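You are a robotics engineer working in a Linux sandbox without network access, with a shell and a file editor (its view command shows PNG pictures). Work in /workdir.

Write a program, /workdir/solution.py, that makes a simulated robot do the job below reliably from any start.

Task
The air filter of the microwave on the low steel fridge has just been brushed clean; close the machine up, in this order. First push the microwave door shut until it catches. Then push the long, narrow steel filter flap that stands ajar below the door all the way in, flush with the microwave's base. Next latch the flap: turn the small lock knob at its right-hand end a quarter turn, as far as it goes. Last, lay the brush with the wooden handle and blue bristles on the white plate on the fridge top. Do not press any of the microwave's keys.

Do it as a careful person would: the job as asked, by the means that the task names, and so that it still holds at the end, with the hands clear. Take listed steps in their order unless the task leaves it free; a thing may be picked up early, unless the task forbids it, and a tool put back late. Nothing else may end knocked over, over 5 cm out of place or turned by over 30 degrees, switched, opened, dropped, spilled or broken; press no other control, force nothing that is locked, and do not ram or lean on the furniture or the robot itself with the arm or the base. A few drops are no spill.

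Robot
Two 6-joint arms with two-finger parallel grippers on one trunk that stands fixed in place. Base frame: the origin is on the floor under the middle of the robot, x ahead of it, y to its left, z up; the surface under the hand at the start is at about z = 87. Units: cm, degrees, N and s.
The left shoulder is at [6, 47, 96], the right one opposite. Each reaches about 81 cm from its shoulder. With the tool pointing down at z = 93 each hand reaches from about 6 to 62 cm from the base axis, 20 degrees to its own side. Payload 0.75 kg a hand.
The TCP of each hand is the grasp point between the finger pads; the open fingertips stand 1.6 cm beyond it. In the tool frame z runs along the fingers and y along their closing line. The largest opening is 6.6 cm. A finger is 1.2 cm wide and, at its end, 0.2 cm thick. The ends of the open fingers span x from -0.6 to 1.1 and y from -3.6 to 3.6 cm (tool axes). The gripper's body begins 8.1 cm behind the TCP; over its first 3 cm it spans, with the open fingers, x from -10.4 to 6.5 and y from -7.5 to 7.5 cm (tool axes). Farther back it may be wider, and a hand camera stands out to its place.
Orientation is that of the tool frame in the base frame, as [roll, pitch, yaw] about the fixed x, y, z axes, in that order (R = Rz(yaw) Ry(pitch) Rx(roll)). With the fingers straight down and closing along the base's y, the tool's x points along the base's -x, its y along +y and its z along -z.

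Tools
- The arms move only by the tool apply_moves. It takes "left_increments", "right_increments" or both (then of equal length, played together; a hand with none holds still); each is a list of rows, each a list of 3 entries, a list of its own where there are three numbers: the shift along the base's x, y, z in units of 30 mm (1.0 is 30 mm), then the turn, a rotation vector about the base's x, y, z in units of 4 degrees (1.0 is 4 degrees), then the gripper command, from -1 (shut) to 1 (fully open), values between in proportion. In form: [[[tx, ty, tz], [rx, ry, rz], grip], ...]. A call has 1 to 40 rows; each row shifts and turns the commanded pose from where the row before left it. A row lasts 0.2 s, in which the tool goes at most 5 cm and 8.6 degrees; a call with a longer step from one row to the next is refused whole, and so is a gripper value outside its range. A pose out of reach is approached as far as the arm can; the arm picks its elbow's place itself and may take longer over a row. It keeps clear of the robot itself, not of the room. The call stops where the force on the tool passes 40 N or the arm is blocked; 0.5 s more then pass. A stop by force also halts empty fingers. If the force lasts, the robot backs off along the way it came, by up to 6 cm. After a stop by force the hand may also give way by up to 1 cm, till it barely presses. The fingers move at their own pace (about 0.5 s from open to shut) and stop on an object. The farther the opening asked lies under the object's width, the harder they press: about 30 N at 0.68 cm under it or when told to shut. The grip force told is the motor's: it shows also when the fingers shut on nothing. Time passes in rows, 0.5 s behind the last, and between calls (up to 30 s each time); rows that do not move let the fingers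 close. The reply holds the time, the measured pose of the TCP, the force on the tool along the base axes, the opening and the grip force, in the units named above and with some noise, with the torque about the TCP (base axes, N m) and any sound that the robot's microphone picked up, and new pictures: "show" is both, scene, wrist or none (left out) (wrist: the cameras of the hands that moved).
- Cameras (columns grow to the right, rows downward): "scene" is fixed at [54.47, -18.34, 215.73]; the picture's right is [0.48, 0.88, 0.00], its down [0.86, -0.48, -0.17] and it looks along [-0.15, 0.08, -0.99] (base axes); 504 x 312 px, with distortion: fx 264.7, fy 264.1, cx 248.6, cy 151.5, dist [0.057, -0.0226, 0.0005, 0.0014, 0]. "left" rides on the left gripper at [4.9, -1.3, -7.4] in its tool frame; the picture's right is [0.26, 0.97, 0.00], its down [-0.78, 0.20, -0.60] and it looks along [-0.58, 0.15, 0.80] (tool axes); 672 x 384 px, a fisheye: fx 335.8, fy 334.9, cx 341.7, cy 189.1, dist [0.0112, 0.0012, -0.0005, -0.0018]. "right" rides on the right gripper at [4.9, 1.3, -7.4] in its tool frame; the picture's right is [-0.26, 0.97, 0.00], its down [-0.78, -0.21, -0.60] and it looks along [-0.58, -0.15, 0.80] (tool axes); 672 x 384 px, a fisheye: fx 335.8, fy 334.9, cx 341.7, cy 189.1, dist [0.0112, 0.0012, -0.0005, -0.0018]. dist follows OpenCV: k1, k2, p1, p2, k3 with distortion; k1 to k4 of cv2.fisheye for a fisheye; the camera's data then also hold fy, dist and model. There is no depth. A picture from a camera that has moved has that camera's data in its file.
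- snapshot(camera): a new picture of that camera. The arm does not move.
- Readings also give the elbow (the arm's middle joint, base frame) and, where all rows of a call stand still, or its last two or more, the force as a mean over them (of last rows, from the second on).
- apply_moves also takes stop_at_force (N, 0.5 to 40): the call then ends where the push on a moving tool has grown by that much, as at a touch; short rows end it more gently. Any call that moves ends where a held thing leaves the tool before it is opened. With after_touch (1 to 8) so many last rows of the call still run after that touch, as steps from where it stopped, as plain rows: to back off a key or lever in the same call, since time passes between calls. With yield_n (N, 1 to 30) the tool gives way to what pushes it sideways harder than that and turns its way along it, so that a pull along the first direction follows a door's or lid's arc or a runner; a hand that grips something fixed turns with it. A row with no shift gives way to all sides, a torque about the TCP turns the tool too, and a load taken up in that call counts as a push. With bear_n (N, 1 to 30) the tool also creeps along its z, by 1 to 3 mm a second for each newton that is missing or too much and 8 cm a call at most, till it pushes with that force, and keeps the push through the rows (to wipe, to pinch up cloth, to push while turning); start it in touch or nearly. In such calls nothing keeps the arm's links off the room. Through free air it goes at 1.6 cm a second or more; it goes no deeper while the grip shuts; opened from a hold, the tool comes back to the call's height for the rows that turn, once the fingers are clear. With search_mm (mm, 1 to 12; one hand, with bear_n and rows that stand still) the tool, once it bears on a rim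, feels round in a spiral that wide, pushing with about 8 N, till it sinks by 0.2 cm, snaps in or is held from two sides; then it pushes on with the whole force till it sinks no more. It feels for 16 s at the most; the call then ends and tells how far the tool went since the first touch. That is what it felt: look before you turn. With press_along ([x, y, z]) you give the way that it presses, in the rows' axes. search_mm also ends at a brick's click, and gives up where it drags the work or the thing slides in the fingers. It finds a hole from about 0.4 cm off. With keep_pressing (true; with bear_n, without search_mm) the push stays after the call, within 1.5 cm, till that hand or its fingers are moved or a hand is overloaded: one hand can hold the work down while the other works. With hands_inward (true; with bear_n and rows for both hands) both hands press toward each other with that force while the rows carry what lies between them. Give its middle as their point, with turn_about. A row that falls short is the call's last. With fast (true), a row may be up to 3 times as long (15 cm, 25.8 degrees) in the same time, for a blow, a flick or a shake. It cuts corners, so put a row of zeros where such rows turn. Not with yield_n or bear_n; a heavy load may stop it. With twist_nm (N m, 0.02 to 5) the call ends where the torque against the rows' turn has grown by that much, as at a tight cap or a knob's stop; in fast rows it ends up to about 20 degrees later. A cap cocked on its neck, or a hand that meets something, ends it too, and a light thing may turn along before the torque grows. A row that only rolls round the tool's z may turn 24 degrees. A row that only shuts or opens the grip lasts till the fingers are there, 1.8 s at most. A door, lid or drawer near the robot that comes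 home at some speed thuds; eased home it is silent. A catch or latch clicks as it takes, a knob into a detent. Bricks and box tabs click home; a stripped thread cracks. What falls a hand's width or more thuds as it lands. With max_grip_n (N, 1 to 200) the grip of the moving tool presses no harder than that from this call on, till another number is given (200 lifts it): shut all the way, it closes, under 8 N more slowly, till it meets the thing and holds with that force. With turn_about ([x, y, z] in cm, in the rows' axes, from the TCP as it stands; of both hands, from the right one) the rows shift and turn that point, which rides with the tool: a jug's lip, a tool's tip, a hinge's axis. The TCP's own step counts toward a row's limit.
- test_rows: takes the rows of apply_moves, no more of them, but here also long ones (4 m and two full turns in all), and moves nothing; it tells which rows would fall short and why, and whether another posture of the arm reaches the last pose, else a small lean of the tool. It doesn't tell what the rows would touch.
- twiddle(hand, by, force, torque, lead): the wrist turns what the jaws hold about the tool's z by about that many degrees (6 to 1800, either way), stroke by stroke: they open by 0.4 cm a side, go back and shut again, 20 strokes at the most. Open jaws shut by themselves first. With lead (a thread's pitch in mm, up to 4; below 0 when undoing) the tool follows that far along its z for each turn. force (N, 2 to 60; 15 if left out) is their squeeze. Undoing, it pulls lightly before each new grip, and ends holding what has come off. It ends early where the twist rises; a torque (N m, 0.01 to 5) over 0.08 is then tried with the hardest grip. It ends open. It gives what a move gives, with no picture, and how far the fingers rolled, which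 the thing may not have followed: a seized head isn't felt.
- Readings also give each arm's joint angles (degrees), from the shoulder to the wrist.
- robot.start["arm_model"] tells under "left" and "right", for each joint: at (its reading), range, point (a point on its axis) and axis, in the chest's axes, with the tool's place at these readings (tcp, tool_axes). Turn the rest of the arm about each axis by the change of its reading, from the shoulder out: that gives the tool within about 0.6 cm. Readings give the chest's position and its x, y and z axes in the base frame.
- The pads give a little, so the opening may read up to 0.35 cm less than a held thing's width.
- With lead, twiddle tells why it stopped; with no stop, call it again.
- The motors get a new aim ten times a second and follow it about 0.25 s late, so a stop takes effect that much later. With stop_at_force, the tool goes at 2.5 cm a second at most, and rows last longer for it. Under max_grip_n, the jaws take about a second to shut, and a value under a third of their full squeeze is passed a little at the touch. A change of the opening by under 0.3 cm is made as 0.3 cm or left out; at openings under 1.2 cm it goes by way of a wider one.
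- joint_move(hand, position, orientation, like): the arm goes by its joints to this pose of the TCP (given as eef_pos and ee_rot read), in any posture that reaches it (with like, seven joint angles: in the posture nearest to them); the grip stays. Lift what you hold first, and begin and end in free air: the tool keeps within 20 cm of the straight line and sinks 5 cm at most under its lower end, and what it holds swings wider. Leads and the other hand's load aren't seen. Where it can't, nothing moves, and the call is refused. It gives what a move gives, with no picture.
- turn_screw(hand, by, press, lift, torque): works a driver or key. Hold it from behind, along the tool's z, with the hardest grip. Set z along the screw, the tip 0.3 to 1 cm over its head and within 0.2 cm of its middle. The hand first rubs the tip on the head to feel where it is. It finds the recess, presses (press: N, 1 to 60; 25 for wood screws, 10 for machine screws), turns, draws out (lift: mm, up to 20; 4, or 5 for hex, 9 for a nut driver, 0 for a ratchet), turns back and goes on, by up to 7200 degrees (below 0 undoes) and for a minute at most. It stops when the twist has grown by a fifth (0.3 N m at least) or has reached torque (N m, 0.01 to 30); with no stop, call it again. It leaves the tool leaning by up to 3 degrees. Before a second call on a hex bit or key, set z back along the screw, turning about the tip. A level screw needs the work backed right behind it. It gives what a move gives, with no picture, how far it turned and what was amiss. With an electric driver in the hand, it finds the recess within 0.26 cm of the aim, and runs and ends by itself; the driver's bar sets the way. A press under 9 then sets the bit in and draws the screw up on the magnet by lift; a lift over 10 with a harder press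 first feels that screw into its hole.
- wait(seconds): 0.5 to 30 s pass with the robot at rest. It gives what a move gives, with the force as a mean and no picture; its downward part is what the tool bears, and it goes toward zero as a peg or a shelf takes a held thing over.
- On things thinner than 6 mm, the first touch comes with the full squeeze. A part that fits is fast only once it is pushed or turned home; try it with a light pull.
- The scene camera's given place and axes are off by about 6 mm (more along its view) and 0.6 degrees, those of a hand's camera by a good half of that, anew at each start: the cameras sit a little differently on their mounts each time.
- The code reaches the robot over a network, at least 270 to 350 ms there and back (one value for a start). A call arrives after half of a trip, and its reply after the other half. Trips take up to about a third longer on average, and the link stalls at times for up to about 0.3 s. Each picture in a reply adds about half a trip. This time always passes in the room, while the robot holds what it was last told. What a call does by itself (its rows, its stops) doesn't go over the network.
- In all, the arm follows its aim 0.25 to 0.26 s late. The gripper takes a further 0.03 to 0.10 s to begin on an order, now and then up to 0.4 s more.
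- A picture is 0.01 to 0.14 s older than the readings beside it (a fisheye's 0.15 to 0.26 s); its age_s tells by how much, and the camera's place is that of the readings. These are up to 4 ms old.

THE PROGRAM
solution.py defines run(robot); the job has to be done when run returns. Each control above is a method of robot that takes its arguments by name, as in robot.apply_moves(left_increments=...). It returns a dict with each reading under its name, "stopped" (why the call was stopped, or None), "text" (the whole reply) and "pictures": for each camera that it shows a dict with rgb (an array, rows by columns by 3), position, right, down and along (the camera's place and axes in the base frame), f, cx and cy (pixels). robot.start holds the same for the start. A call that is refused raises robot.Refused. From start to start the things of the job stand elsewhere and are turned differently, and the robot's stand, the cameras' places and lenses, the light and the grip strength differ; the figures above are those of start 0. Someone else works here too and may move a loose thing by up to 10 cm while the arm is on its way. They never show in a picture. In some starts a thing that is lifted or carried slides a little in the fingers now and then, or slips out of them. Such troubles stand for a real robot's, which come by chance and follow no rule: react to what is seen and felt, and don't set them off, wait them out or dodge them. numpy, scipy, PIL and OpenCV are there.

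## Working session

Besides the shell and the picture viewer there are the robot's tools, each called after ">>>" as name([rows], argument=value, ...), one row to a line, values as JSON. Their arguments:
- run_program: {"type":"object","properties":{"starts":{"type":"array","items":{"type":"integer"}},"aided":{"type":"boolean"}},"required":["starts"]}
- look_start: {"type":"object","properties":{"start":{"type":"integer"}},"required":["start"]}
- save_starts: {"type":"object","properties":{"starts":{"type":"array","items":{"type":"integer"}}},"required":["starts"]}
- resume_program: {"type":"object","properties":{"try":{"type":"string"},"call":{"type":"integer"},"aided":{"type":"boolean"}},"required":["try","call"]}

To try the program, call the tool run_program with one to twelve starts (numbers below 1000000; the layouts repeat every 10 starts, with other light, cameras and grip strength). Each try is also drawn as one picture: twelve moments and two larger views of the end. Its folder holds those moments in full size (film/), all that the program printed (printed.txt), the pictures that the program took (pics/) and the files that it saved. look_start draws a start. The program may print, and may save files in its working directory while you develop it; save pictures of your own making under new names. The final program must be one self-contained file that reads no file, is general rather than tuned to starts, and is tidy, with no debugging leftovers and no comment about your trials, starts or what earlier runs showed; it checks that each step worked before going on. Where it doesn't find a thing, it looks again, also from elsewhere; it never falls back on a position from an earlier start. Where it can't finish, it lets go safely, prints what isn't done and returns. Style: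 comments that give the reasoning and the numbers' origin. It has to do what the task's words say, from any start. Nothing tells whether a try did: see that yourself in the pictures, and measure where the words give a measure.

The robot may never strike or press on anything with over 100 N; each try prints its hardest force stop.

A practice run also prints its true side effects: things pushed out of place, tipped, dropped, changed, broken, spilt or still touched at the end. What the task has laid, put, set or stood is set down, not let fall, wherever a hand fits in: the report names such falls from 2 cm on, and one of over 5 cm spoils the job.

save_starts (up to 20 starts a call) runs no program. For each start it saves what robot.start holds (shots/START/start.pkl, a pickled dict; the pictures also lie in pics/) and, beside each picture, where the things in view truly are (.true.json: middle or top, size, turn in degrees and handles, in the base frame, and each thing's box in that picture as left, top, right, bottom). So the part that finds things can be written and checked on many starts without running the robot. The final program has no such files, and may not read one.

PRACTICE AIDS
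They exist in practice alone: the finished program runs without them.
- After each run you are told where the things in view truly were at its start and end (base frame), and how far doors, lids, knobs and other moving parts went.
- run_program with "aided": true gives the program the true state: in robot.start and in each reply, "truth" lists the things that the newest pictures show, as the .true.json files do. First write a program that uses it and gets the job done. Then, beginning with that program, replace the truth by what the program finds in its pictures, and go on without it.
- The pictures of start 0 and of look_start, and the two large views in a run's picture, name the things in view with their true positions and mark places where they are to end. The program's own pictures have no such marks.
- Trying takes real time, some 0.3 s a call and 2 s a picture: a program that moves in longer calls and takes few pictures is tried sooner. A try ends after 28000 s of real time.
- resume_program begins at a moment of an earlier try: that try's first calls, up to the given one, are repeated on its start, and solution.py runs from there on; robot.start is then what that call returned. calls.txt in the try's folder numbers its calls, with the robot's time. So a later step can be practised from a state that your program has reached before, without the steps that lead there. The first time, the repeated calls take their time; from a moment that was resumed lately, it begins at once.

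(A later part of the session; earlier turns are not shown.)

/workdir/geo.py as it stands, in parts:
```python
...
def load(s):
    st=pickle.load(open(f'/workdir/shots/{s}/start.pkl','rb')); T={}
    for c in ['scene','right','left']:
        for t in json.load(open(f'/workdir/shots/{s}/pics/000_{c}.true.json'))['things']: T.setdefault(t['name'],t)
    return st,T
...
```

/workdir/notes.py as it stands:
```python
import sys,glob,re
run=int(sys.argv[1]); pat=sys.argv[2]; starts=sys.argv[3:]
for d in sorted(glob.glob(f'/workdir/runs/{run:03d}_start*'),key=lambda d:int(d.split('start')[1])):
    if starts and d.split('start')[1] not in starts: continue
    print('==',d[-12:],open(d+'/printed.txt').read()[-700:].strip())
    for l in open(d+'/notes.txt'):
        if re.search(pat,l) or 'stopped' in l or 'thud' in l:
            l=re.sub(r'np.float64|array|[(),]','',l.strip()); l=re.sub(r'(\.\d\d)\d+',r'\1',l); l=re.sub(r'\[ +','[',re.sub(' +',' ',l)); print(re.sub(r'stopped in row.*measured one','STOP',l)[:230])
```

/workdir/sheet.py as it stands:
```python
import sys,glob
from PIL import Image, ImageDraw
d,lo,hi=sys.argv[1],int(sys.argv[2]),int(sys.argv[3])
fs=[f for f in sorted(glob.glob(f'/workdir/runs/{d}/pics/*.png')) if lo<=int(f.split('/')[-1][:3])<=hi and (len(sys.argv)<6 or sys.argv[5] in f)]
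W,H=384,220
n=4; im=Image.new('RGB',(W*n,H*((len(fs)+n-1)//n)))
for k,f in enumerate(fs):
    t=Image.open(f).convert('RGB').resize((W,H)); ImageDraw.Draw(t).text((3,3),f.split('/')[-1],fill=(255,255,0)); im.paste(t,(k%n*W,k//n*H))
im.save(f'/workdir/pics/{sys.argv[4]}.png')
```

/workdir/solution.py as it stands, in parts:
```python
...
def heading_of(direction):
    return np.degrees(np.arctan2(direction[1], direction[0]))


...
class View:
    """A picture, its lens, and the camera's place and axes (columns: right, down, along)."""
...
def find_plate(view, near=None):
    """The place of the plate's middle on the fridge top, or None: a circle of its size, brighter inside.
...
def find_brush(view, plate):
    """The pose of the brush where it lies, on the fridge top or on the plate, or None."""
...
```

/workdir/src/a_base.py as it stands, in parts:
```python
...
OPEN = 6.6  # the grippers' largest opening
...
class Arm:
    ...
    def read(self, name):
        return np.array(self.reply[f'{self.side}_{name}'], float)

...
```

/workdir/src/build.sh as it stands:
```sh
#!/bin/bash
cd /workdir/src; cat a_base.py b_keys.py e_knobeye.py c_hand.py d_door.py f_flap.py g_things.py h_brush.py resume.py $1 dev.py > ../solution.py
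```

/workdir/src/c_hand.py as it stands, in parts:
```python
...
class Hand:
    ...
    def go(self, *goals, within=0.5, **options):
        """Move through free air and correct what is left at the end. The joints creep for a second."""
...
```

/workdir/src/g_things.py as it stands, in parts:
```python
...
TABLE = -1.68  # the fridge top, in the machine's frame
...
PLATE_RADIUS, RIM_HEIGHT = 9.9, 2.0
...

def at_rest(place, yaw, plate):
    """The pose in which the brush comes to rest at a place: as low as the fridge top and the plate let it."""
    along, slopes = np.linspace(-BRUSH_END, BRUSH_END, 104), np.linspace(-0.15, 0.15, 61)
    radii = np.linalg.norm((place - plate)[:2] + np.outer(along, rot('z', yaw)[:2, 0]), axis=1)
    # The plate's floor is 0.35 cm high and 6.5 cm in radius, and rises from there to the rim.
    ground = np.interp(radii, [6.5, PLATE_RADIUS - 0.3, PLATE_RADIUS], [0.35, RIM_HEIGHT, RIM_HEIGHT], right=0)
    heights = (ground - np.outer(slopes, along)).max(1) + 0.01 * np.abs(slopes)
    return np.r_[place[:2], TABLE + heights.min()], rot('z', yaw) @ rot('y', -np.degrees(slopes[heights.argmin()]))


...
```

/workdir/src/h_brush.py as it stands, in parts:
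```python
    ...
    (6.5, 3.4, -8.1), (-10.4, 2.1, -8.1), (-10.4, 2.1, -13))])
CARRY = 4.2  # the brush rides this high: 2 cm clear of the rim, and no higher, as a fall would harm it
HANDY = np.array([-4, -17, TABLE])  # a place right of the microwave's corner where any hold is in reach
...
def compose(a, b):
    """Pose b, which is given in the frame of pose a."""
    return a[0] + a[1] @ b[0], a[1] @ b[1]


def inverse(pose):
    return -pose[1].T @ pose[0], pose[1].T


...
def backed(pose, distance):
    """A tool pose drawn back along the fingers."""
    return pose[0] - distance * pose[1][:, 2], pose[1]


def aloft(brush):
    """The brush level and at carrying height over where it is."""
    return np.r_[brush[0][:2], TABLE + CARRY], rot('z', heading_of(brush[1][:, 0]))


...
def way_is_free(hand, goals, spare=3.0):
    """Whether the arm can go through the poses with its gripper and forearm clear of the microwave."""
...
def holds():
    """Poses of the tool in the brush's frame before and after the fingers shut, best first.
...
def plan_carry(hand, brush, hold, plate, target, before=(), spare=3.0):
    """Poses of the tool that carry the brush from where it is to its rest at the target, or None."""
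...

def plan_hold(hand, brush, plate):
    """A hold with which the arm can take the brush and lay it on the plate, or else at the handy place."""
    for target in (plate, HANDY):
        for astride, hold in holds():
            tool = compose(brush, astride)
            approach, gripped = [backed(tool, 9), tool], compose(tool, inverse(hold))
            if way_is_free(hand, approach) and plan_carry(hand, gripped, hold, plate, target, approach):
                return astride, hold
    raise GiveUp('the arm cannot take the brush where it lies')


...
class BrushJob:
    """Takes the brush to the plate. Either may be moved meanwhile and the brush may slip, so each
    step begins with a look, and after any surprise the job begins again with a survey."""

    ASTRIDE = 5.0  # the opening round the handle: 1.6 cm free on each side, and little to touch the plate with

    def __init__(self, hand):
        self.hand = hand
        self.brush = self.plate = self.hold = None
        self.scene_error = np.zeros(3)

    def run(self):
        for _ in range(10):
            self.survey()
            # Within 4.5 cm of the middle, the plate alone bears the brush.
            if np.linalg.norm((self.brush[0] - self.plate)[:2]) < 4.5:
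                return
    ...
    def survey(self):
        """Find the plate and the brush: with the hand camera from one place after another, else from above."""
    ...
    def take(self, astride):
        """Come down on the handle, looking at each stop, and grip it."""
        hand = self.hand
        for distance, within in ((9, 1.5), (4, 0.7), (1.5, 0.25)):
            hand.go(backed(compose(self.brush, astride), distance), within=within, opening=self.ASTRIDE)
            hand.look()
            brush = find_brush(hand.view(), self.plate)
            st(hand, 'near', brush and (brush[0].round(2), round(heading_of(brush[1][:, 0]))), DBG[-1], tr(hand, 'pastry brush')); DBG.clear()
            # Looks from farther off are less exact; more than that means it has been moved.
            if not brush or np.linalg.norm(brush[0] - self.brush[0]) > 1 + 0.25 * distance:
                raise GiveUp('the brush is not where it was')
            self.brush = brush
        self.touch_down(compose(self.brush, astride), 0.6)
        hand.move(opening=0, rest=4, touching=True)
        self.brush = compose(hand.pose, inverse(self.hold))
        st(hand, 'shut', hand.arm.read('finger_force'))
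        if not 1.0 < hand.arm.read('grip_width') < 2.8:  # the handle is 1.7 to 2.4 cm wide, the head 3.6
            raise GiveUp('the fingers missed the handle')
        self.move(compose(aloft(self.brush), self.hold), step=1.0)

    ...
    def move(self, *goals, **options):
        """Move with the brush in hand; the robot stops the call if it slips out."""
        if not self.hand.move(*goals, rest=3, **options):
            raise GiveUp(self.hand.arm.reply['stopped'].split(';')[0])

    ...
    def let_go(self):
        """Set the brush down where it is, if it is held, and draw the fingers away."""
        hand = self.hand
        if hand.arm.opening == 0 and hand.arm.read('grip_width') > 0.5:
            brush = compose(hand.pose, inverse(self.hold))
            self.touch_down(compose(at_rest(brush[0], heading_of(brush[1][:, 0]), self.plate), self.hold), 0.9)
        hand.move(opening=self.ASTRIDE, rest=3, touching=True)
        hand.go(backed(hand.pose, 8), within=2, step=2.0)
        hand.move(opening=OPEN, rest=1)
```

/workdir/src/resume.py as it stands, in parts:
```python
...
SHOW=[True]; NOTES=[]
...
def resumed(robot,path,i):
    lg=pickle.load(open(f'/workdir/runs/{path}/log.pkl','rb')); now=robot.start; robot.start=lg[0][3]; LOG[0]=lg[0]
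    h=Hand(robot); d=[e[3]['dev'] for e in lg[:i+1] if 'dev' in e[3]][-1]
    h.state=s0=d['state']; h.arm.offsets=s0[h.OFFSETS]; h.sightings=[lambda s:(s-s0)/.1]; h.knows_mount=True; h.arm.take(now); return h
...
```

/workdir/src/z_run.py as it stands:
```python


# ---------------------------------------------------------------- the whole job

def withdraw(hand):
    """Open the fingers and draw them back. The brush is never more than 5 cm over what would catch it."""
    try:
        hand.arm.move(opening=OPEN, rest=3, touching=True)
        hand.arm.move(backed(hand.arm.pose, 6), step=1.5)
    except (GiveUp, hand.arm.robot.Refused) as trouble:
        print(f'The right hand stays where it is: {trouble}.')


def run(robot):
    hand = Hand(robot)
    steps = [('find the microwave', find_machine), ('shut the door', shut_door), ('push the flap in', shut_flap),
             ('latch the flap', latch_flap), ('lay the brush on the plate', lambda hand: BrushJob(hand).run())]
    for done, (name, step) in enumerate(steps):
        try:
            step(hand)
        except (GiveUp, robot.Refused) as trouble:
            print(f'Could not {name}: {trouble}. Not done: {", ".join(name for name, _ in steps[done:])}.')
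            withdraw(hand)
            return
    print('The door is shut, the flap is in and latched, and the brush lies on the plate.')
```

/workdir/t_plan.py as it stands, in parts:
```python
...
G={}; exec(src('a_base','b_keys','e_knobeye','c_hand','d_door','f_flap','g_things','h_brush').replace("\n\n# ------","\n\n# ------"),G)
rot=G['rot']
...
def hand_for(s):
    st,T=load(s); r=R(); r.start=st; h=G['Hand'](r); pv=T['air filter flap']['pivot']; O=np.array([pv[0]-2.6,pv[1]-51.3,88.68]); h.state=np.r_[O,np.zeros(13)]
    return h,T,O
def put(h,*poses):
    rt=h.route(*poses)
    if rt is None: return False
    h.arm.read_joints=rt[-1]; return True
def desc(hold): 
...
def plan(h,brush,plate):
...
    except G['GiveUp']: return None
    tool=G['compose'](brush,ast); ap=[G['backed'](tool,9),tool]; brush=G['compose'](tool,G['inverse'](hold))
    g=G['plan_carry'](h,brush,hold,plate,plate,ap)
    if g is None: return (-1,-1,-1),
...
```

View /workdir/pics/s661.png

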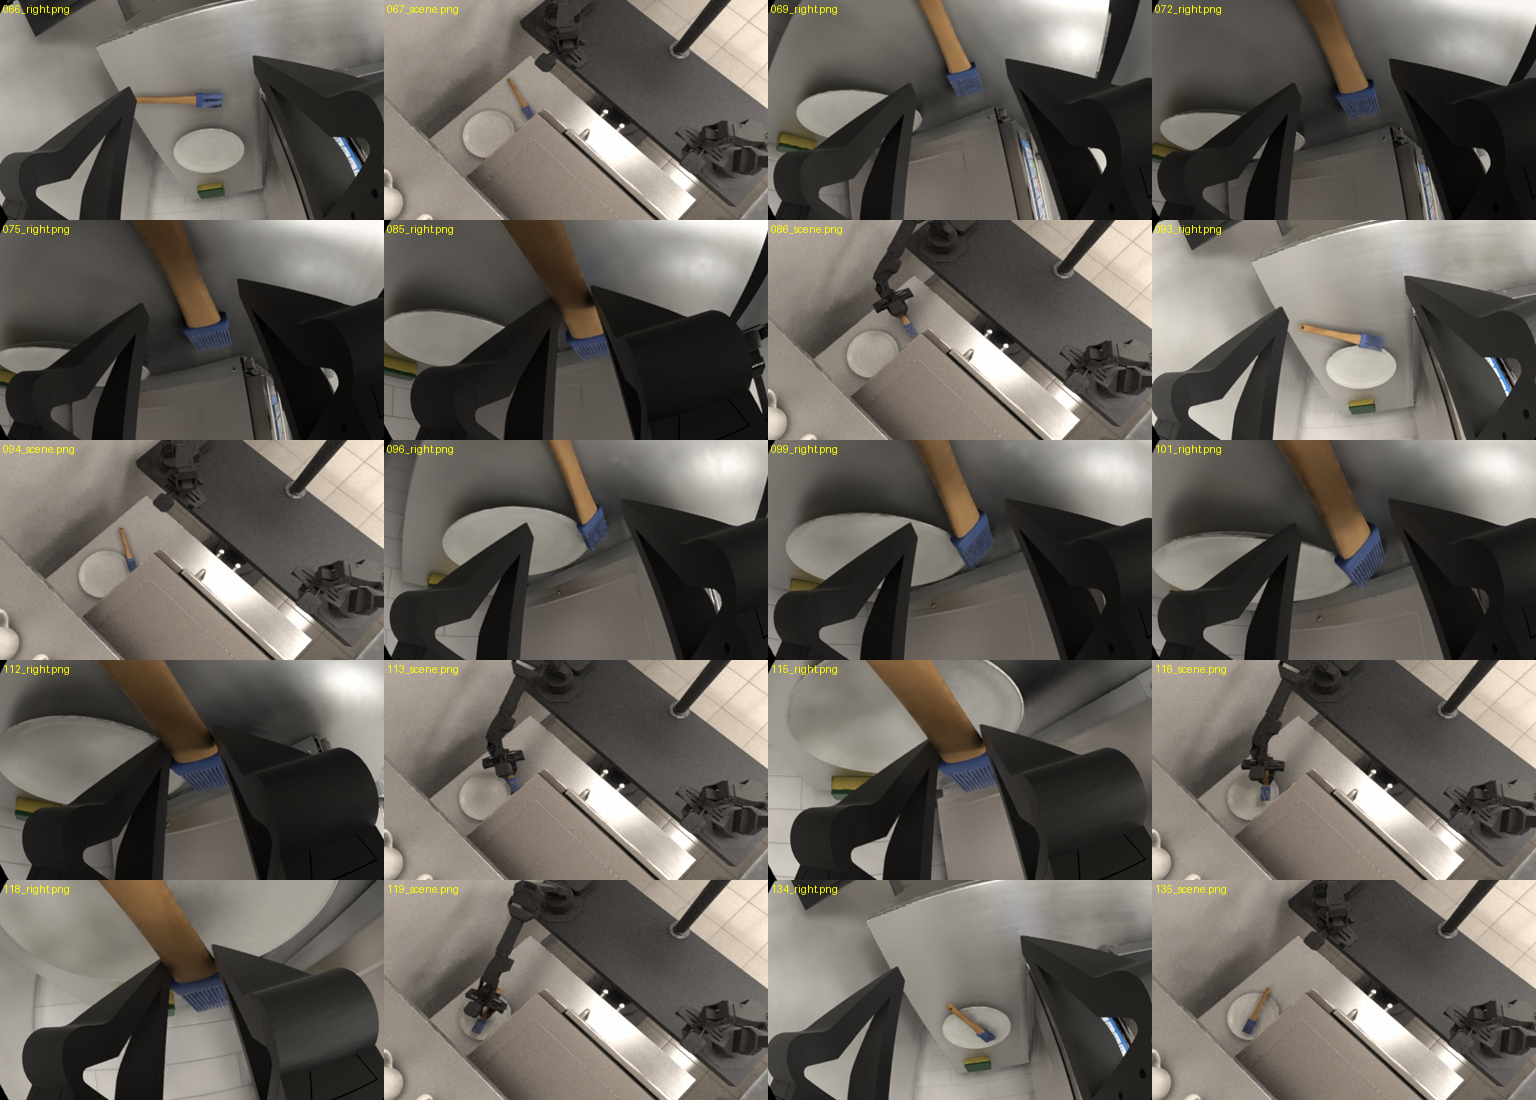

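```bash
cd /workdir; cat > plate_track.py <<'E'
import sys,glob,json,numpy as np
from PIL import Image
import solution as s
np.set_printoptions(precision=2,suppress=True)
d=sys.argv[1]; O=np.array(eval(sys.argv[2]))
near=None
for f in sorted(glob.glob(f'runs/{d}/pics/*_scene.png')):
    j=json.load(open(f[:-3]+'json')); j['rgb']=np.array(Image.open(f).convert('RGB'))
    c=s.View(j); v=s.View(j,c.place-O,c.axes)
    p=s.find_plate(v,near); near=p if p is not None else near
    b=s.find_brush(v,near) if near is not None else None
    print(f[-13:],None if p is None else p+O, b and (b[0]+O, round(s.heading_of(b[1][:,0]))))
E
python3 plate_track.py 018_start661237 '[44,-10.95,88.65]'; echo; python3 plate_track.py 018_start4721 '[49,-10.95,88.65]'; python3 sheet.py 018_start4721 81 156 s4721 right;  python3 sheet.py 018_start12345 30 82 s12345 right
```

```text
000_scene.png [ 63.8  -27.54  86.97] (array([ 44.64, -30.92,  86.97]), 74)
067_scene.png [ 63.73 -27.59  86.97] (array([ 44.63, -30.9 ,  86.97]), 74)
086_scene.png [ 63.69 -27.62  86.97] (array([ 44.24, -32.15,  86.97]), 74)
094_scene.png [ 63.8  -27.65  86.97] (array([ 50.39, -30.  ,  86.97]), 62)
113_scene.png [ 65.45 -27.53  86.97] None
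116_scene.png None None
119_scene.png None None
135_scene.png [ 65.32 -27.82  86.97] (array([ 62.27, -28.36,  88.5 ]), 21)

000_scene.png [ 64.46 -28.82  86.97] (array([ 41.17, -25.49,  86.97]), -53)
082_scene.png [ 64.43 -28.84  86.97] (array([ 41.16, -25.52,  86.97]), -53)
101_scene.png [ 64.43 -28.79  86.97] None
109_scene.png [ 64.53 -28.81  86.97] (array([ 45.87, -25.52,  86.97]), -44)
127_scene.png [ 64.5  -28.79  86.97] None
135_scene.png [ 64.43 -28.82  86.97] (array([ 53.33, -26.85,  88.75]), -16)
153_scene.png [ 64.57 -28.85  86.97] None
156_scene.png [ 64.47 -28.76  86.97] None
171_scene.png [ 64.52 -28.82  86.97] (array([ 63.09, -29.27,  88.8 ]), 18)
```

View /workdir/pics/s4721.png

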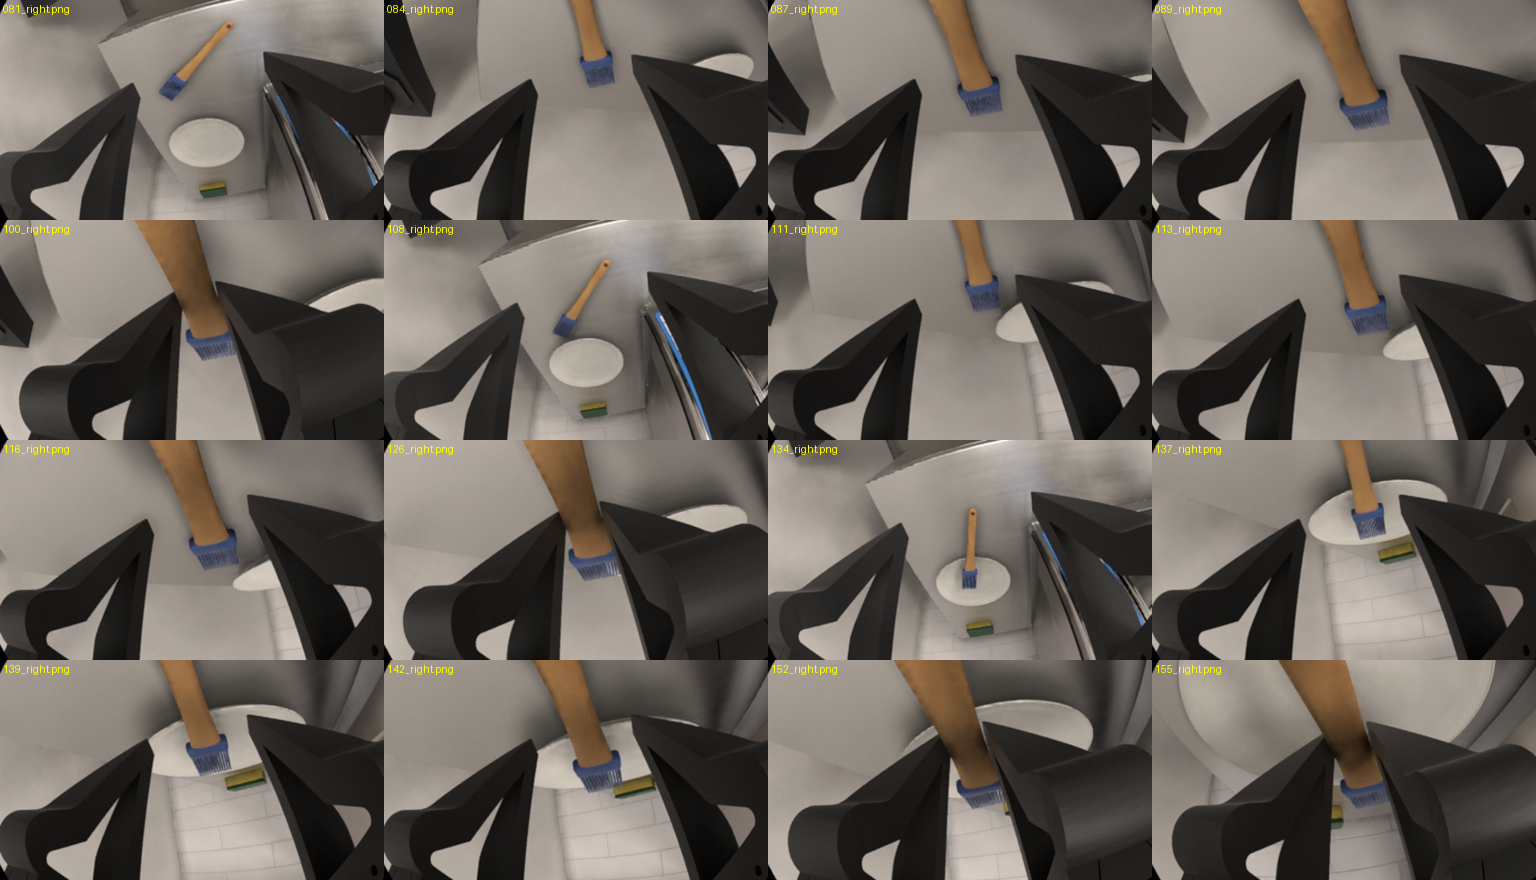

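View /workdir/pics/s12345.png

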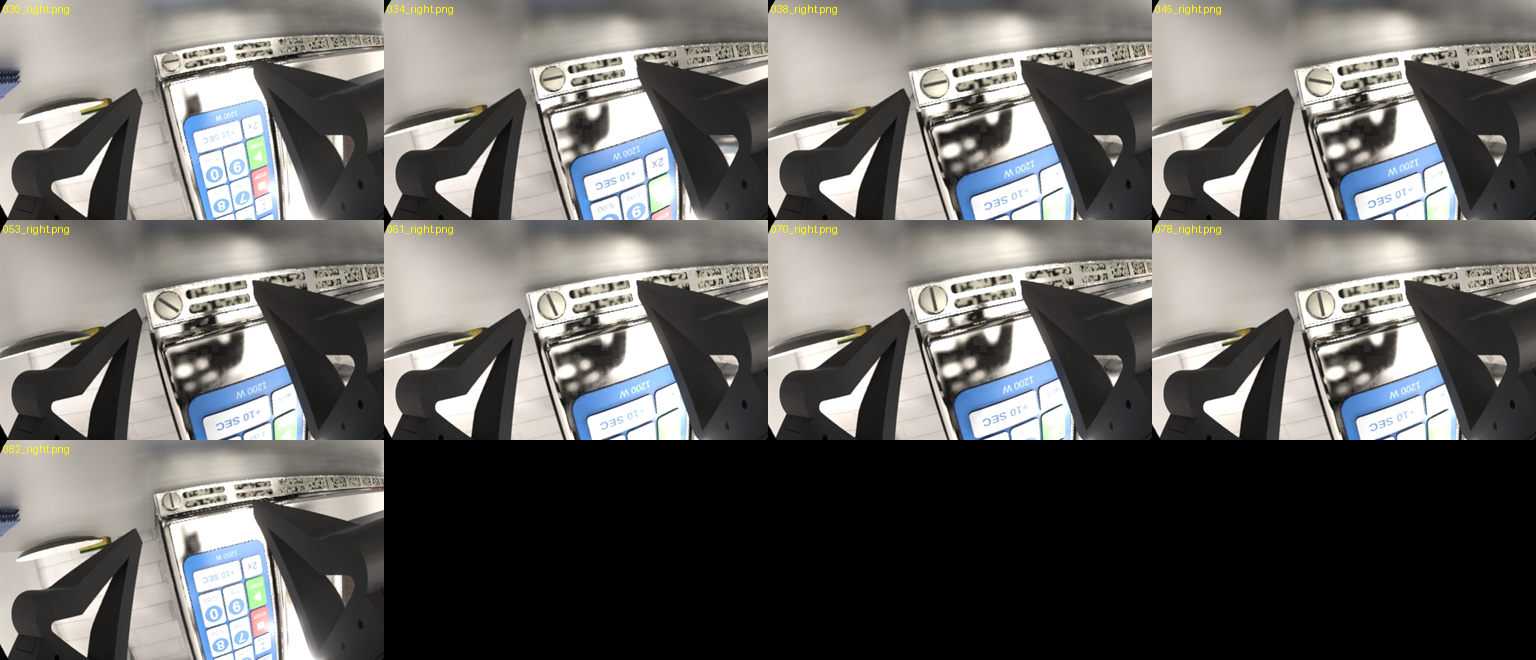

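```bash
cd /workdir; cat src/x7.py src/x8.py; cat t_mc.py; for r in runs/016_start*; do echo $r $(grep -m1 -n ' end ' $r/notes.txt | cut -c1-40) $(grep -m1 'survey' $r/notes.txt | cut -c1-10); done
```

```text
def run(robot):
    h=Hand(robot); find_machine(h); st(h,'found',h.state)
    shut_door(robot,h)
    shut_flap(h)
    latch_flap(h); SHOW[0]=False; st(h,'latched',h.state,h.knows_mount)
    h.go(by_knob(-6,-4,8))
    BrushJob(h).run()


def run(robot):
    h=resumed(robot,'014_start5',25); latch_flap(h)
from t_plan import *
import sys
mode=sys.argv[1]; rng=np.random.default_rng(1); fails=0;n=0
for s in range(10):
    h,T,O=hand_for(s); b=T['pastry brush']; p=T['side plate']; put(h,G['LOOKOUTS'][0]); k=0; res=[]
    while k<12:
        a=rng.uniform(0,6.283); d=rng.uniform(4,10)*np.array([np.cos(a),np.sin(a),0])
        bc=np.r_[b['centre'][:2],87]-O; pc=np.r_[p['centre'][:2],87]-O; yaw=b['yaw']
        if mode=='b': bc+=d; yaw+=rng.uniform(-30,30)
        else: pc+=d
        pts=bc+np.outer(np.linspace(-10.3,10.3,11),rot('z',yaw)[:,0])
        if G['microwave_distance'](pts)<3 or np.linalg.norm(pts-pc,axis=1).min()<11.5 or pc[1]>-12.5 or pc[1]<-26 or bc[1]<-28 or bc[0]<-18: continue
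        k+=1; n+=1; r=plan(h,(bc,rot('z',yaw)),pc)
        if r is None: fails+=1; print('FAIL',s,bc[:2].round(0),round(yaw),pc[:2].round(0),flush=True)
        else: res.append(r[0])
    print(s,' '.join('%d/%d/%d'%r for r in res),flush=True)
print(fails,n)
runs/016_start12 17:56 end -0.04999999999999827 F [10 11 59 survey
runs/016_start15 20:62 end -0.34999999999999853 F [11 12 65 survey
runs/016_start4 17:58 end -0.04999999999999827 F [10 10 61 survey
runs/016_start6 18:54 end -0.14999999999999836 F [ 8 9 57 survey
runs/016_start7 17:54 end -0.09999999999999831 F [ 6 11 57 survey
runs/016_start8 20:61 end -0.14999999999999836 F [ 8 10 64 survey
```

```bash
cd /workdir; cat t_plan.py; cd src; python3 - <<'E'
def sub(p,*pairs):
    s=open(p).read()
    for a,b in pairs:
        assert s.count(a)==1,(p,a,s.count(a))
        s=s.replace(a,b)
    open(p,'w').write(s)
sub('g_things.py',
('''def at_rest(place, yaw, plate):
''','''def ground(points, plate, margin=0.0):
    """The height of the fridge top or the plate under points, with the plate's rim taken `margin` wider.
    Its floor is 0.35 cm high and 6.5 cm in radius, and rises from there to the rim."""
    radii = np.linalg.norm((points - plate)[:, :2], axis=1)
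    profile = [6.5, PLATE_RADIUS - 0.3, PLATE_RADIUS + margin], [0.35, RIM_HEIGHT, RIM_HEIGHT]
    return TABLE + np.interp(radii, *profile, right=0)


def at_rest(place, yaw, plate):
'''),
('''    radii = np.linalg.norm((place - plate)[:2] + np.outer(along, rot('z', yaw)[:2, 0]), axis=1)
    # The plate's floor is 0.35 cm high and 6.5 cm in radius, and rises from there to the rim.
    ground = np.interp(radii, [6.5, PLATE_RADIUS - 0.3, PLATE_RADIUS], [0.35, RIM_HEIGHT, RIM_HEIGHT], right=0)
    heights = (ground - np.outer(slopes, along)).max(1) + 0.01 * np.abs(slopes)
    return np.r_[place[:2], TABLE + heights.min()], rot('z', yaw) @ rot('y', -np.degrees(slopes[heights.argmin()]))
''','''    under = ground(place + np.outer(along, rot('z', yaw)[:, 0]), plate)
    heights = (under - np.outer(slopes, along)).max(1) + 0.01 * np.abs(slopes)
    return np.r_[place[:2], heights.min()], rot('z', yaw) @ rot('y', -np.degrees(slopes[heights.argmin()]))
'''))
sub('h_brush.py',
('''CARRY = 4.2 ''','''ASTRIDE = 5.0  # the opening round the handle: 1.6 cm free on each side, and little to touch the plate with
# The fingers' last 3 cm at that opening; they thicken outward by 0.6 cm for each centimetre.
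FINGERS = np.array([(x, side * (ASTRIDE / 2 + 0.2 + 0.6 * back), 1.6 - back)
                    for x in (-0.2, 0.86) for side in (-1, 1) for back in np.arange(0, 3.1, 0.5)])
CARRY = 4.2 '''),
('''    ASTRIDE = 5.0  # the opening round the handle: 1.6 cm free on each side, and little to touch the plate with

    def __init__''','''    def __init__'''),
("within=within, opening=self.ASTRIDE","within=within, opening=ASTRIDE"),
("hand.move(opening=self.ASTRIDE","hand.move(opening=ASTRIDE"),
('''def plan_hold(hand, brush, plate):
    """A hold with which the arm can take the brush and lay it on the plate, or else at the handy place."""
    for target in (plate, HANDY):
        for astride, hold in holds():
            tool = compose(brush, astride)
            approach, gripped = [backed(tool, 9), tool], compose(tool, inverse(hold))
            if way_is_free(hand, approach) and plan_carry(hand, gripped, hold, plate, target, approach):
                return astride, hold
''','''def into_plate(tool, plate):
    """How far the fingers would reach into the plate, or 0 if by less than the 0.4 cm that the arm gives.
    The plate's place is known to about 0.7 cm."""
    points = tool[0] + FINGERS @ tool[1].T
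    return max((ground(points, plate, 0.7) - points[:, 2]).max() - 0.4, 0)


def plan_hold(hand, brush, plate):
    """A hold with which the arm can take the brush and lay it on the plate, or else at the handy place.
    The brush may lie right by the plate, so holds that would shove the plate come last."""
    ranked = sorted(product((plate, HANDY), holds()), key=lambda choice: into_plate(compose(brush, choice[1][0]), plate))
    for target, (astride, hold) in ranked:
        tool = compose(brush, astride)
        approach, gripped = [backed(tool, 9), tool], compose(tool, inverse(hold))
        if way_is_free(hand, approach) and plan_carry(hand, gripped, hold, plate, target, approach):
            return astride, hold
'''),
)
E
./build.sh z_run.py
```

```text
from geo import load
from lg import *
import time
G={}; exec(src('a_base','b_keys','e_knobeye','c_hand','d_door','f_flap','g_things','h_brush').replace("\n\n# ------","\n\n# ------"),G)
rot=G['rot']
class R: pass
def hand_for(s):
    st,T=load(s); r=R(); r.start=st; h=G['Hand'](r); pv=T['air filter flap']['pivot']; O=np.array([pv[0]-2.6,pv[1]-51.3,88.68]); h.state=np.r_[O,np.zeros(13)]
    return h,T,O
def put(h,*poses):
    rt=h.route(*poses)
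    if rt is None: return False
    h.arm.read_joints=rt[-1]; return True
def desc(hold): 
    z=hold[1][:,2]; return (round(np.degrees(np.arcsin(-z[2]))),round(G['heading_of'](z)),round((hold[0]+hold[1]@G['LOW_TIP'])[0]))
def plan(h,brush,plate):
    try: ast,hold=G['plan_hold'](h,brush,plate)
    except G['GiveUp']: return None
    tool=G['compose'](brush,ast); ap=[G['backed'](tool,9),tool]; brush=G['compose'](tool,G['inverse'](hold))
    g=G['plan_carry'](h,brush,hold,plate,plate,ap)
    if g is None: return (-1,-1,-1),
    pass; rt=np.array(h.route(*ap,*g)); end=G['compose'](g[-1],G['inverse'](hold))
    return desc(ast),len(g),(end[0]-plate).round(1),'J3min %.0f J5min %.0f'%(rt[:,2].min(),rt[:,4].min())
if __name__=='__main__':
  for s in range(10):
    h,T,O=hand_for(s); b=T['pastry brush']; p=T['side plate']
    ok=put(h,G['LOOKOUTS'][0])
    brush=(np.r_[b['centre'][:2],87]-O,rot('z',b['yaw'])); plate=np.r_[p['centre'][:2],87]-O; t=time.time()
    print(s,ok,brush[0][:2],b['yaw'],plate[:2],plan(h,brush,plate),round(time.time()-t,1))
    print('   ',[G['way_is_free'](h,[l],0) for l in G['LOOKOUTS']], plan(h,(G['HANDY'],rot('z',15)),plate+[6,0,0]), plan(h,(G['HANDY'],rot('z',195)),plate+[6,0,0]))
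```

```bash
cd /workdir; cat > t_slip.py <<'E'
from t_plan import *
import sys
np.set_printoptions(precision=1,suppress=True)
for s in map(int,sys.argv[1:]):
    h,T,O=hand_for(s); b=T['pastry brush']; p=T['side plate']; put(h,G['LOOKOUTS'][0])
    brush=(np.r_[b['centre'][:2],87]-O,rot('z',b['yaw'])); plate=np.r_[p['centre'][:2],87]-O
    ast,hold=G['plan_hold'](h,brush,plate); tool=G['compose'](brush,ast)
    g=G['plan_carry'](h,brush,hold,plate,plate,[G['backed'](tool,9),tool])
    way=[G['compose'](q,G['inverse'](hold)) for a,c in zip(g,g[1:-1]) for q in G['between'](a,c,2,90)]
    out=[]
    for q in way:
      for flat in (0,1):
        r=np.linalg.norm((q[0]-plate)[:2]); 
        if r<4.5: continue
        yaw=G['heading_of'](q[1][:,0]); br=G['at_rest'](q[0],yaw,plate)
        if flat:
            if br[0][2]-G['TABLE']<0.1 or r<10.5: continue
            br=(np.r_[q[0][:2],G['TABLE']],rot('z',yaw))
        try:
            a,_=G['plan_hold'](h,br,plate); pl=plan(h,br,plate)
            out.append('r%.0f%s:%d/%d/%d%s'%(r,'f'*flat,*pl[0],(' !%.1f'%G['into_plate'](G['compose'](br,a),plate)) if G['into_plate'](G['compose'](br,a),plate)>0 else ''))
        except G['GiveUp']: out.append('r%.0f FAIL'%r)
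    print(s,desc(ast),' '.join(out),flush=True)
E
nproc; for g in "0 1" "2 3" "4 5" "6 7" "8 9"; do OMP_NUM_THREADS=1 python3 t_slip.py $g & done; wait
```

```text
2
4 (60, 0, 0) r21:60/0/0 r19:60/0/0 r17:60/0/0 r16:60/0/0 r14:60/0/0 r12:60/0/-3 r10:60/0/0 r8:60/0/0 r6:60/0/0 r5:60/0/0
0 (60, 0, 0) r22:60/0/0 r20:60/0/0 r18:60/0/0 r16:60/0/0 r14:60/0/0 r13:60/0/-3 r11:60/0/0 r11f:60/0/-6 r9:60/0/0 r7:60/0/0 r5:60/0/0
6 (60, 0, 0) r24:60/0/0 r22:60/0/0 r20:60/0/0 r18:60/0/0 r16:60/0/0 r14:60/0/0 r14f:60/0/0 r12:60/0/0 r12f:60/0/-3 r10:60/0/0 r9:60/0/0 r7:60/0/0 r5:60/0/0
8 (60, 0, 0) r23:60/0/0 r22:60/0/0 r20:60/0/0 r18:60/0/0 r16:60/0/0 r16f:60/0/0 r14:60/0/0 r14f:60/0/0 r12:60/0/0 r12f:60/0/0 r10:60/0/0 r8:60/0/0 r7:60/0/0 r5:60/0/0
7 (60, 0, 0) r18:60/0/0 r16:60/0/0 r14:60/0/0 r12:60/0/3 r12f:60/0/-3 r10:60/0/0 r8:60/0/0 r6:60/0/0 r5:60/0/0
1 (60, 0, 0) r22:60/0/0 r20:60/0/0 r18:60/0/0 r16:60/0/0 r16f:60/0/0 r14:60/0/0 r14f:60/0/0 r12:60/0/0 r12f:60/0/0 r10:60/0/0 r8:60/0/0 r7:60/0/0 r5:60/0/0
9 (60, 0, 0) r32:60/0/0 r32:60/0/0 r32:60/0/0 r33:60/0/0 r33:60/0/0 r31:60/0/0 r29:60/0/0 r27:60/0/0 r25:60/0/0 r24:60/0/0 r22:60/0/0 r20:60/0/0 r18:60/0/0 r18f:60/0/0 r16:60/0/0 r16f:60/0/0 r14:60/0/0 r14f:60/0/0 r12:60/0/0 r12f:60/0/0 r10:60/0/0 r8:60/0/0 r7:60/0/0 r5:60/0/0
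2 (50, 180, 0) r26:50/180/0 r24:50/180/0 r22:50/180/0 r20:50/180/0 r18:50/180/0 r16:60/180/3 r16f:50/180/0 r14:60/180/3 r14f:50/180/0 r12:60/180/3 r12f:60/180/3 r10:60/180/3 r8:50/180/0 r7:50/180/0 r5:50/180/0
5 (45, 180, 0) r21:45/180/0 r19:45/180/0 r17:45/180/0 r15:45/180/0 r15f:45/180/0 r13:45/180/0 r13f:45/180/0 r11:45/180/0 r11f:50/180/3 r9:45/180/0 r7:45/180/0 r5:45/180/0
3 (60, 180, 0) r23:60/180/0 r21:60/180/0 r20:60/180/0 r18:60/180/0 r18f:60/180/0 r16:60/180/0 r16f:60/180/0 r14:60/180/0 r14f:60/180/0 r12:60/180/0 r12f:60/180/3 r10:60/180/0 r8:60/180/0 r7:60/180/0 r5:60/180/0
```

```bash
cd /workdir; cat > t_661.py <<'E'
from t_plan import *
import json
from PIL import Image
np.set_printoptions(precision=2,suppress=True)
h,T,O=hand_for(7); put(h,G['LOOKOUTS'][0])
plate=np.array([63.8,-27.65,87])-O
br=G['at_rest'](np.array([50.39,-30,87])-O,62,plate); print(br[0],br[1][:,0])
for along in (0,3,-3,-6):
    tool=G['compose'](br,G['holding'](G['LOW_TIP'],[along,0,0],G['aim'](60,0)))
    pts=tool[0]+G['FINGERS']@tool[1].T
    r=np.linalg.norm((pts-plate)[:,:2],axis=1); z=pts[:,2]-G['TABLE']
    print(along,G['into_plate'](tool,plate),'min r of points under the rim height',r[z<2].min())
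print(plan(h,br,plate))
E
python3 t_661.py; python3 - <<'E'
from PIL import Image
d='/workdir/runs/018_start661237/'
a=Image.open(d+'pics/101_right.png').convert('RGB'); b=Image.open(d+'pics/112_right.png').convert('RGB')
im=Image.new('RGB',(1344,384+400)); im.paste(a,(0,0)); im.paste(b,(672,0))
for k,f in enumerate(['pics/094_scene.png','pics/113_scene.png']):
    im.paste(Image.open(d+f).convert('RGB').crop((80,100,220,230)).resize((430,400),Image.BICUBIC),(k*440,384))
f=Image.open(d+'film/09_163s.png').convert('RGB'); print(f.size); sx=f.size[0]/504
im.paste(f.crop([int(v*sx) for v in (80,100,220,230)]).resize((430,400),Image.BICUBIC),(880,384))
im.save('/workdir/pics/p661.png')
E
```

```text
[  6.49 -19.1   -1.68] [0.47 0.88 0.  ]
0 0 min r of points under the rim height 10.872885527575628
3 1.6 min r of points under the rim height 8.832005336432314
-3 0 min r of points under the rim height 13.185232461217888
-6 0 min r of points under the rim height 15.6705352968349
((60, 0, 0), 3, array([-0.9, -0.3,  1.9]), 'J3min 73 J5min 42')
(640, 400)
```

View /workdir/pics/p661.png

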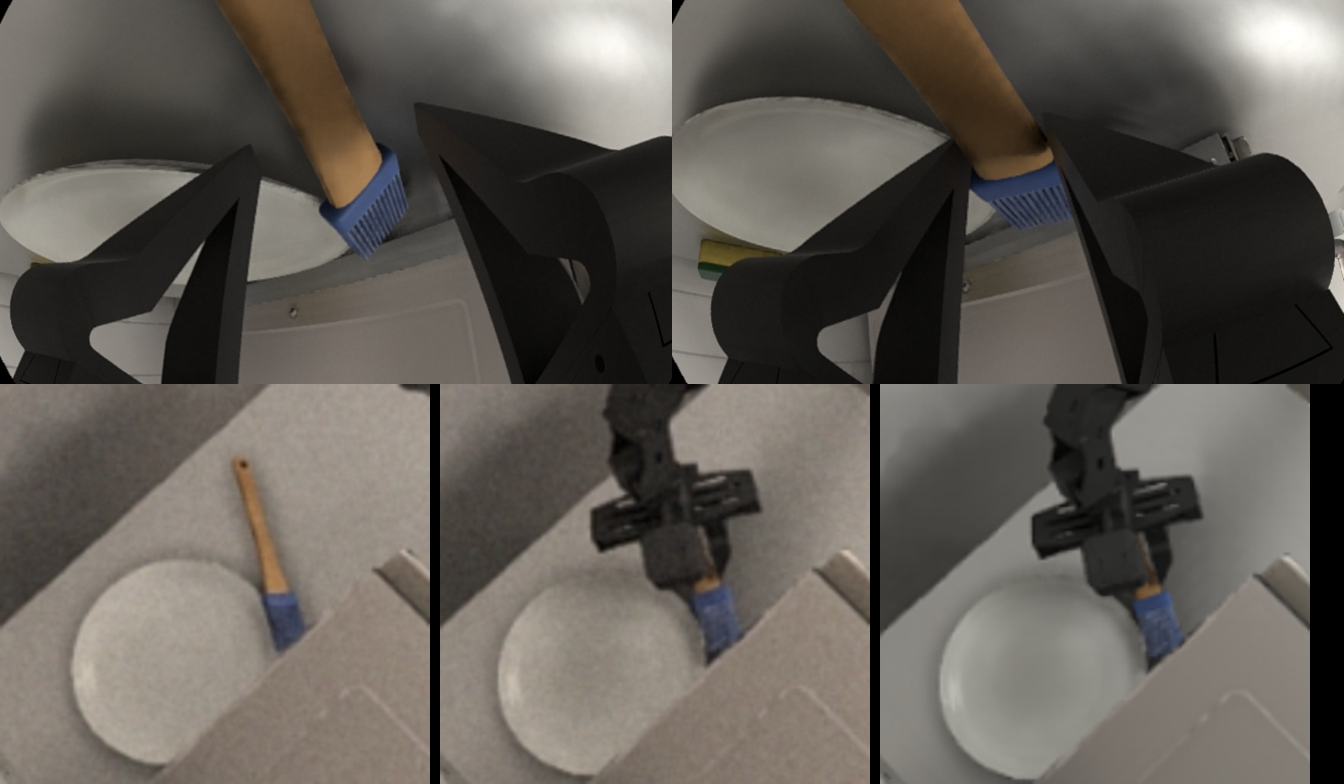

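```bash
cd /workdir/src; python3 - <<'E'
def sub(p,*pairs):
    s=open(p).read()
    for a,b in pairs:
        assert s.count(a)==1,(p,a,s.count(a))
        s=s.replace(a,b)
    open(p,'w').write(s)
sub('h_brush.py',
('''    The plate's place is known to about 0.7 cm."""''','''    A brush that leans on the rim seems to lie up to 1.5 cm beside its place, so the rim gets that margin."""'''),
('ground(points, plate, 0.7)','ground(points, plate, 1.5)'),
('''    ranked = sorted(product((plate, HANDY), holds()), key=lambda choice: into_plate(compose(brush, choice[1][0]), plate))
    for target, (astride, hold) in ranked:
''','''    choices = [(target, *poses) for target in (plate, HANDY) for poses in holds()]
    for target, astride, hold in sorted(choices, key=lambda choice: into_plate(compose(brush, choice[1]), plate)):
'''))
E
cat > x9.py <<'E'


def leave_at(h, r, bearing, yaw):
    job = BrushJob(h); job.survey()
    place = job.plate + r * rot('z', bearing)[:, 0]
    goal = aloft((place, rot('z', yaw)))
    for astride, job.hold in holds():
        tool = compose(job.brush, astride)
        if into_plate(tool, job.plate) == 0 and way_is_free(h, [backed(tool, 9), tool, compose(aloft(job.brush), job.hold), compose(goal, job.hold)]): break
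    try:
        job.take(astride); job.move(compose(goal, job.hold))
    except GiveUp as e: print('leave', e)
    h.move(opening=ASTRIDE, rest=4); h.go(backed(h.pose, 8), within=2); h.move(opening=OPEN, rest=1)
    NOTES.append('LEFT AT %s %s %s' % (r, bearing, yaw))

def run(robot):
    h = resumed(robot, RESUME[0], RESUME[1]); SHOW[0] = False
    for spot in SPOTS:
        leave_at(h, *spot)
        BrushJob(h).run()
RESUME = '016_start7', 55
SPOTS = [(13.3, 190, 62), (12, 190, 58), (10.5, 190, 52), (11.5, 180, 90), (9, 185, 75)]
E
./build.sh x9.py; sed -n 53,58p ../runs/016_start7/calls.txt
```

```text
53 93.7 s apply_moves
54 94.7 s apply_moves
55 97.2 s apply_moves
56 100.0 s apply_moves
57 101.1 s apply_moves
58 102.6 s snapshot
```

>>> resume_program(try="016_start7", call=55, aided=true)

```text
start 7: the program crashed; ended at 326 s after 118 calls; force stops 0; side effects: none; picture: runs/019_start7/film.png
truly, at the start (base frame, cm): microwave door middle [37.5, 20.7, 107.2], turned to 20.0 degrees (shut 0.0, open 105.0); air filter flap middle [39.8, 15.0, 88.6], turned to 15.0 degrees (shut 0.0, open 60.0); filter lock knob middle [32.8, -9.1, 88.7], turned to 90.0 degrees (shut 0.0, open 90.0); pastry brush middle [44.3, -30.7, 87.6], turned 74.0 degrees; side plate middle [63.4, -27.6, 88.0], turned 71.0 degrees; number two key middle [44.0, -9.7, 113.1], slid to -0.0 (shut 0.0, open 0.2); number four key middle [44.0, -9.7, 109.6], slid to -0.0 (shut 0.0, open 0.2); number six key middle [44.0, -9.7, 106.1], slid to -0.0 (shut 0.0, open 0.2); number eight key middle [44.0, -9.7, 102.5], slid to -0.0 (shut 0.0, open 0.2); number zero key middle [44.0, -9.7, 99.0], slid to -0.0 (shut 0.0, open 0.2); ten more seconds key middle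 [44.0, -8.6, 96.2], slid to -0.0 (shut 0.0, open 0.2); chicken wing flat middle [55.9, 16.8, 96.3], turned -66.0 degrees
truly, at the end (base frame, cm): microwave door middle [44.9, 19.4, 107.2], turned to 0.0 degrees (shut 0.0, open 105.0); pastry brush middle [49.9, -29.8, 88.5], turned 61.0 degrees; side plate middle [63.4, -27.6, 88.0], turned 71.0 degrees; wing dish middle [59.3, 18.4, 95.7], turned -90.0 degrees
truly, parts that move: microwave door turns from 0 (shut) to 105 (open) degrees: 20 at the start, -0 to 20 on the way, 0 at the end; air filter flap turns from 0 (shut) to 60 (open) degrees: 15 at the start, -0 to 15 on the way, 0 at the end; filter lock knob turns from 0 (shut) to 90 (open) degrees: 90 at the start, -0 to 90 on the way, -0 at the end; number two key slides from 0 (shut) to 2 (open) mm: -0 at the start, -0 to -0 on the way, -0 at the end; number four key slides from 0 (shut) to 2 (open) mm: -0 at the start, -0 to -0 on the way, -0 at the end; number six key slides from 0 (shut) to 2 (open) mm: -0 at the start, -0 to -0 on the way, -0 at the end; number eight key slides from 0 (shut) to 2 (open) mm: -0 at the start, -0 to -0 on the way, -0 at the end; number zero key slides from 0 (shut) to 2 (open) mm: -0 at the start, -0 to -0 on the way, -0 at the end
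Once more: the fingers missed the handle.
Once more: the brush is not where it was.
Once more: the brush is not where it was.
Once more: the brush is not where it was.
Once more: the brush is not where it was.
Once more: the brush is not where it was.
Once more: the brush is not where it was.
Once more: the brush is not where it was.
Once more: the brush is not where it was.
Once more: the brush is not where it was.
Traceback (most recent call last):
  File "solution.py", line 1108, in run
    try: _run(Spy(robot))
         ~~~~^^^^^^^^^^^^
  File "solution.py", line 1078, in run
    BrushJob(h).run()
    ~~~~~~~~~~~~~~~^^
  File "solution.py", line 942, in run
    raise GiveUp('the brush does not come to lie on the plate')
<run_path>.GiveUp: the brush does not come to lie on the plate
```

```bash
cd /workdir; python3 notes.py 19 'survey|hold|near|shut|LEFT| h ' | sed -n '14,48p' | cut -c1-200; ls runs/019_start7/pics | grep png | sed 's/.png//;s/_right/r/;s/_scene/s/' | tr '\n' ' '
```

```text
    ~~~~~~~~~~~~~~~^^
  File "solution.py", line 942, in run
    raise GiveUp('the brush does not come to lie on the plate')
<run_path>.GiveUp: the brush does not come to lie on the plate
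2 survey [0.24 -19.93 -1.68] [19.58 -16.77 -1.68] ['plate' 0.87 'brush' 0.97] [0.4 -19.8 -1.1] 74.0 0 [19.5 -16.7 -0.7] 71.0 0 F [-6 -9 -10] 6.59
5 near [0.75 -19.86 -1.68] 73 'brush' 0.98 [0.4 -19.8 -1.1] 74.0 0 F [-11 0 -2] 4.99
7 near [0.75 -19.78 -1.68] 73 'brush' 0.97 [0.4 -19.8 -1.1] 74.0 0 F [2 0 5] 4.99
9 near [0.76 -19.75 -1.68] 73 'brush' 0.97 [0.4 -19.8 -1.1] 74.0 0 F [1 -1 6] 4.99
10 h 0.6 [0.14 -0.05 0.02] F [-11 -4 2] 4.99
11 h 0.3 [0.1 -0.01 0.01] F [2 -2 5] 4.99
12 h 0.0 [0.07 -0.05 0.03] F [2 -1 8] 4.99
13 h -0.3 [0.11 -0.07 0.33] F [-2 -1 11] 5.06
15 shut 23.3 F [7 1 1] 1.89
LEFT AT 13.3 190 62
22 survey [6.47 -19.09 -1.68] [19.82 -16.74 -1.68] ['plate' 0.78 'brush' 0.88] [6. -19. -0.3] 61.0 48 [19.5 -16.7 -0.7] 71.0 0 F [-5 -9 -10] 6.59
23 hold 60 0 -3 F [-5 -9 -10] 6.59
25 near [7.46 -17.31 -1.68] 61 'brush' 0.9 [6. -19. -0.3] 61.0 48 F [-11 0 0] 4.99
27 near [7.93 -16.7 -1.68] 60 'brush' 0.87 [6. -19. -0.3] 61.0 48 F [-10 -3 2] 4.99
29 near [8.69 -15.69 -1.68] 59 'brush' 0.85 [6. -19. -0.3] 61.0 48 F [-11 -3 2] 4.99
30 h 0.6 [-0.03 -0.08 -0.11] F [-12 -4 2] 4.99
31 h 0.3 [-0.12 -0.01 -0.16] F [2 1 6] 4.99
32 h 0.0 [-0.06 0.01 0.03] F [-2 -2 8] 4.99
33 h -0.3 [-0.01 -0.02 0.3 ] F [2 -4 14] 5.06
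34 h -0.6 [-0.02 -0.04 0.61] F [1 -5 18] 5.07
36 shut 24.7 F [11 3 0] 0.77
37 h 0.9 [-0.08 -0.05 -0.52] F [0 0 -9] 0.77
38 h 0.6 [-0.12 -0.05 -0.27] F [14 3 -3] 0.77
39 h 0.3 [-0.21 -0.04 -0.22] F [3 -1 5] 0.77
40 h 0.0 [-0.08 0.03 0.01] F [-14 -3 6] 0.77
41 h -0.3 [0.08 0.06 0.28] F [2 0 14] 0.77
42 h -0.6 [0.07 0.05 0.58] F [3 0 15] 0.77
48 survey [5.66 -19. -0.49] [19.61 -16.72 -1.68] ['plate' 0.75 'brush' 0.96] [6. -18.9 -0.2] 61.0 90 [19.5 -16.7 -0.7] 71.0 0 F [-6 -10 -9] 6.59
49 hold 60 0 0 F [-6 -10 -9] 6.59
51 near [8.61 -16.09 -1.68] 59 'brush' 0.81 [6. -18.9 -0.2] 61.0 90 F [-12 1 -1] 4.99
56 survey [5.65 -18.99 -0.48] [19.53 -16.68 -1.68] ['plate' 0.77 'brush' 0.96] [6. -18.9 -0.2] 61.0 90 [19.5 -16.7 -0.7] 71.0 0 F [-6 -9 -10] 6.59
075r 076s 078r 081r 083r 099r 100s 102r 105r 107r 129r 130s 132r 138r 139s 141r 147r 148s 150r 156r 157s 159r 165r 166s 168r 174r 175s 177r 183r 184s 186r 191r 192s 194r 199r 200s 202r 
```

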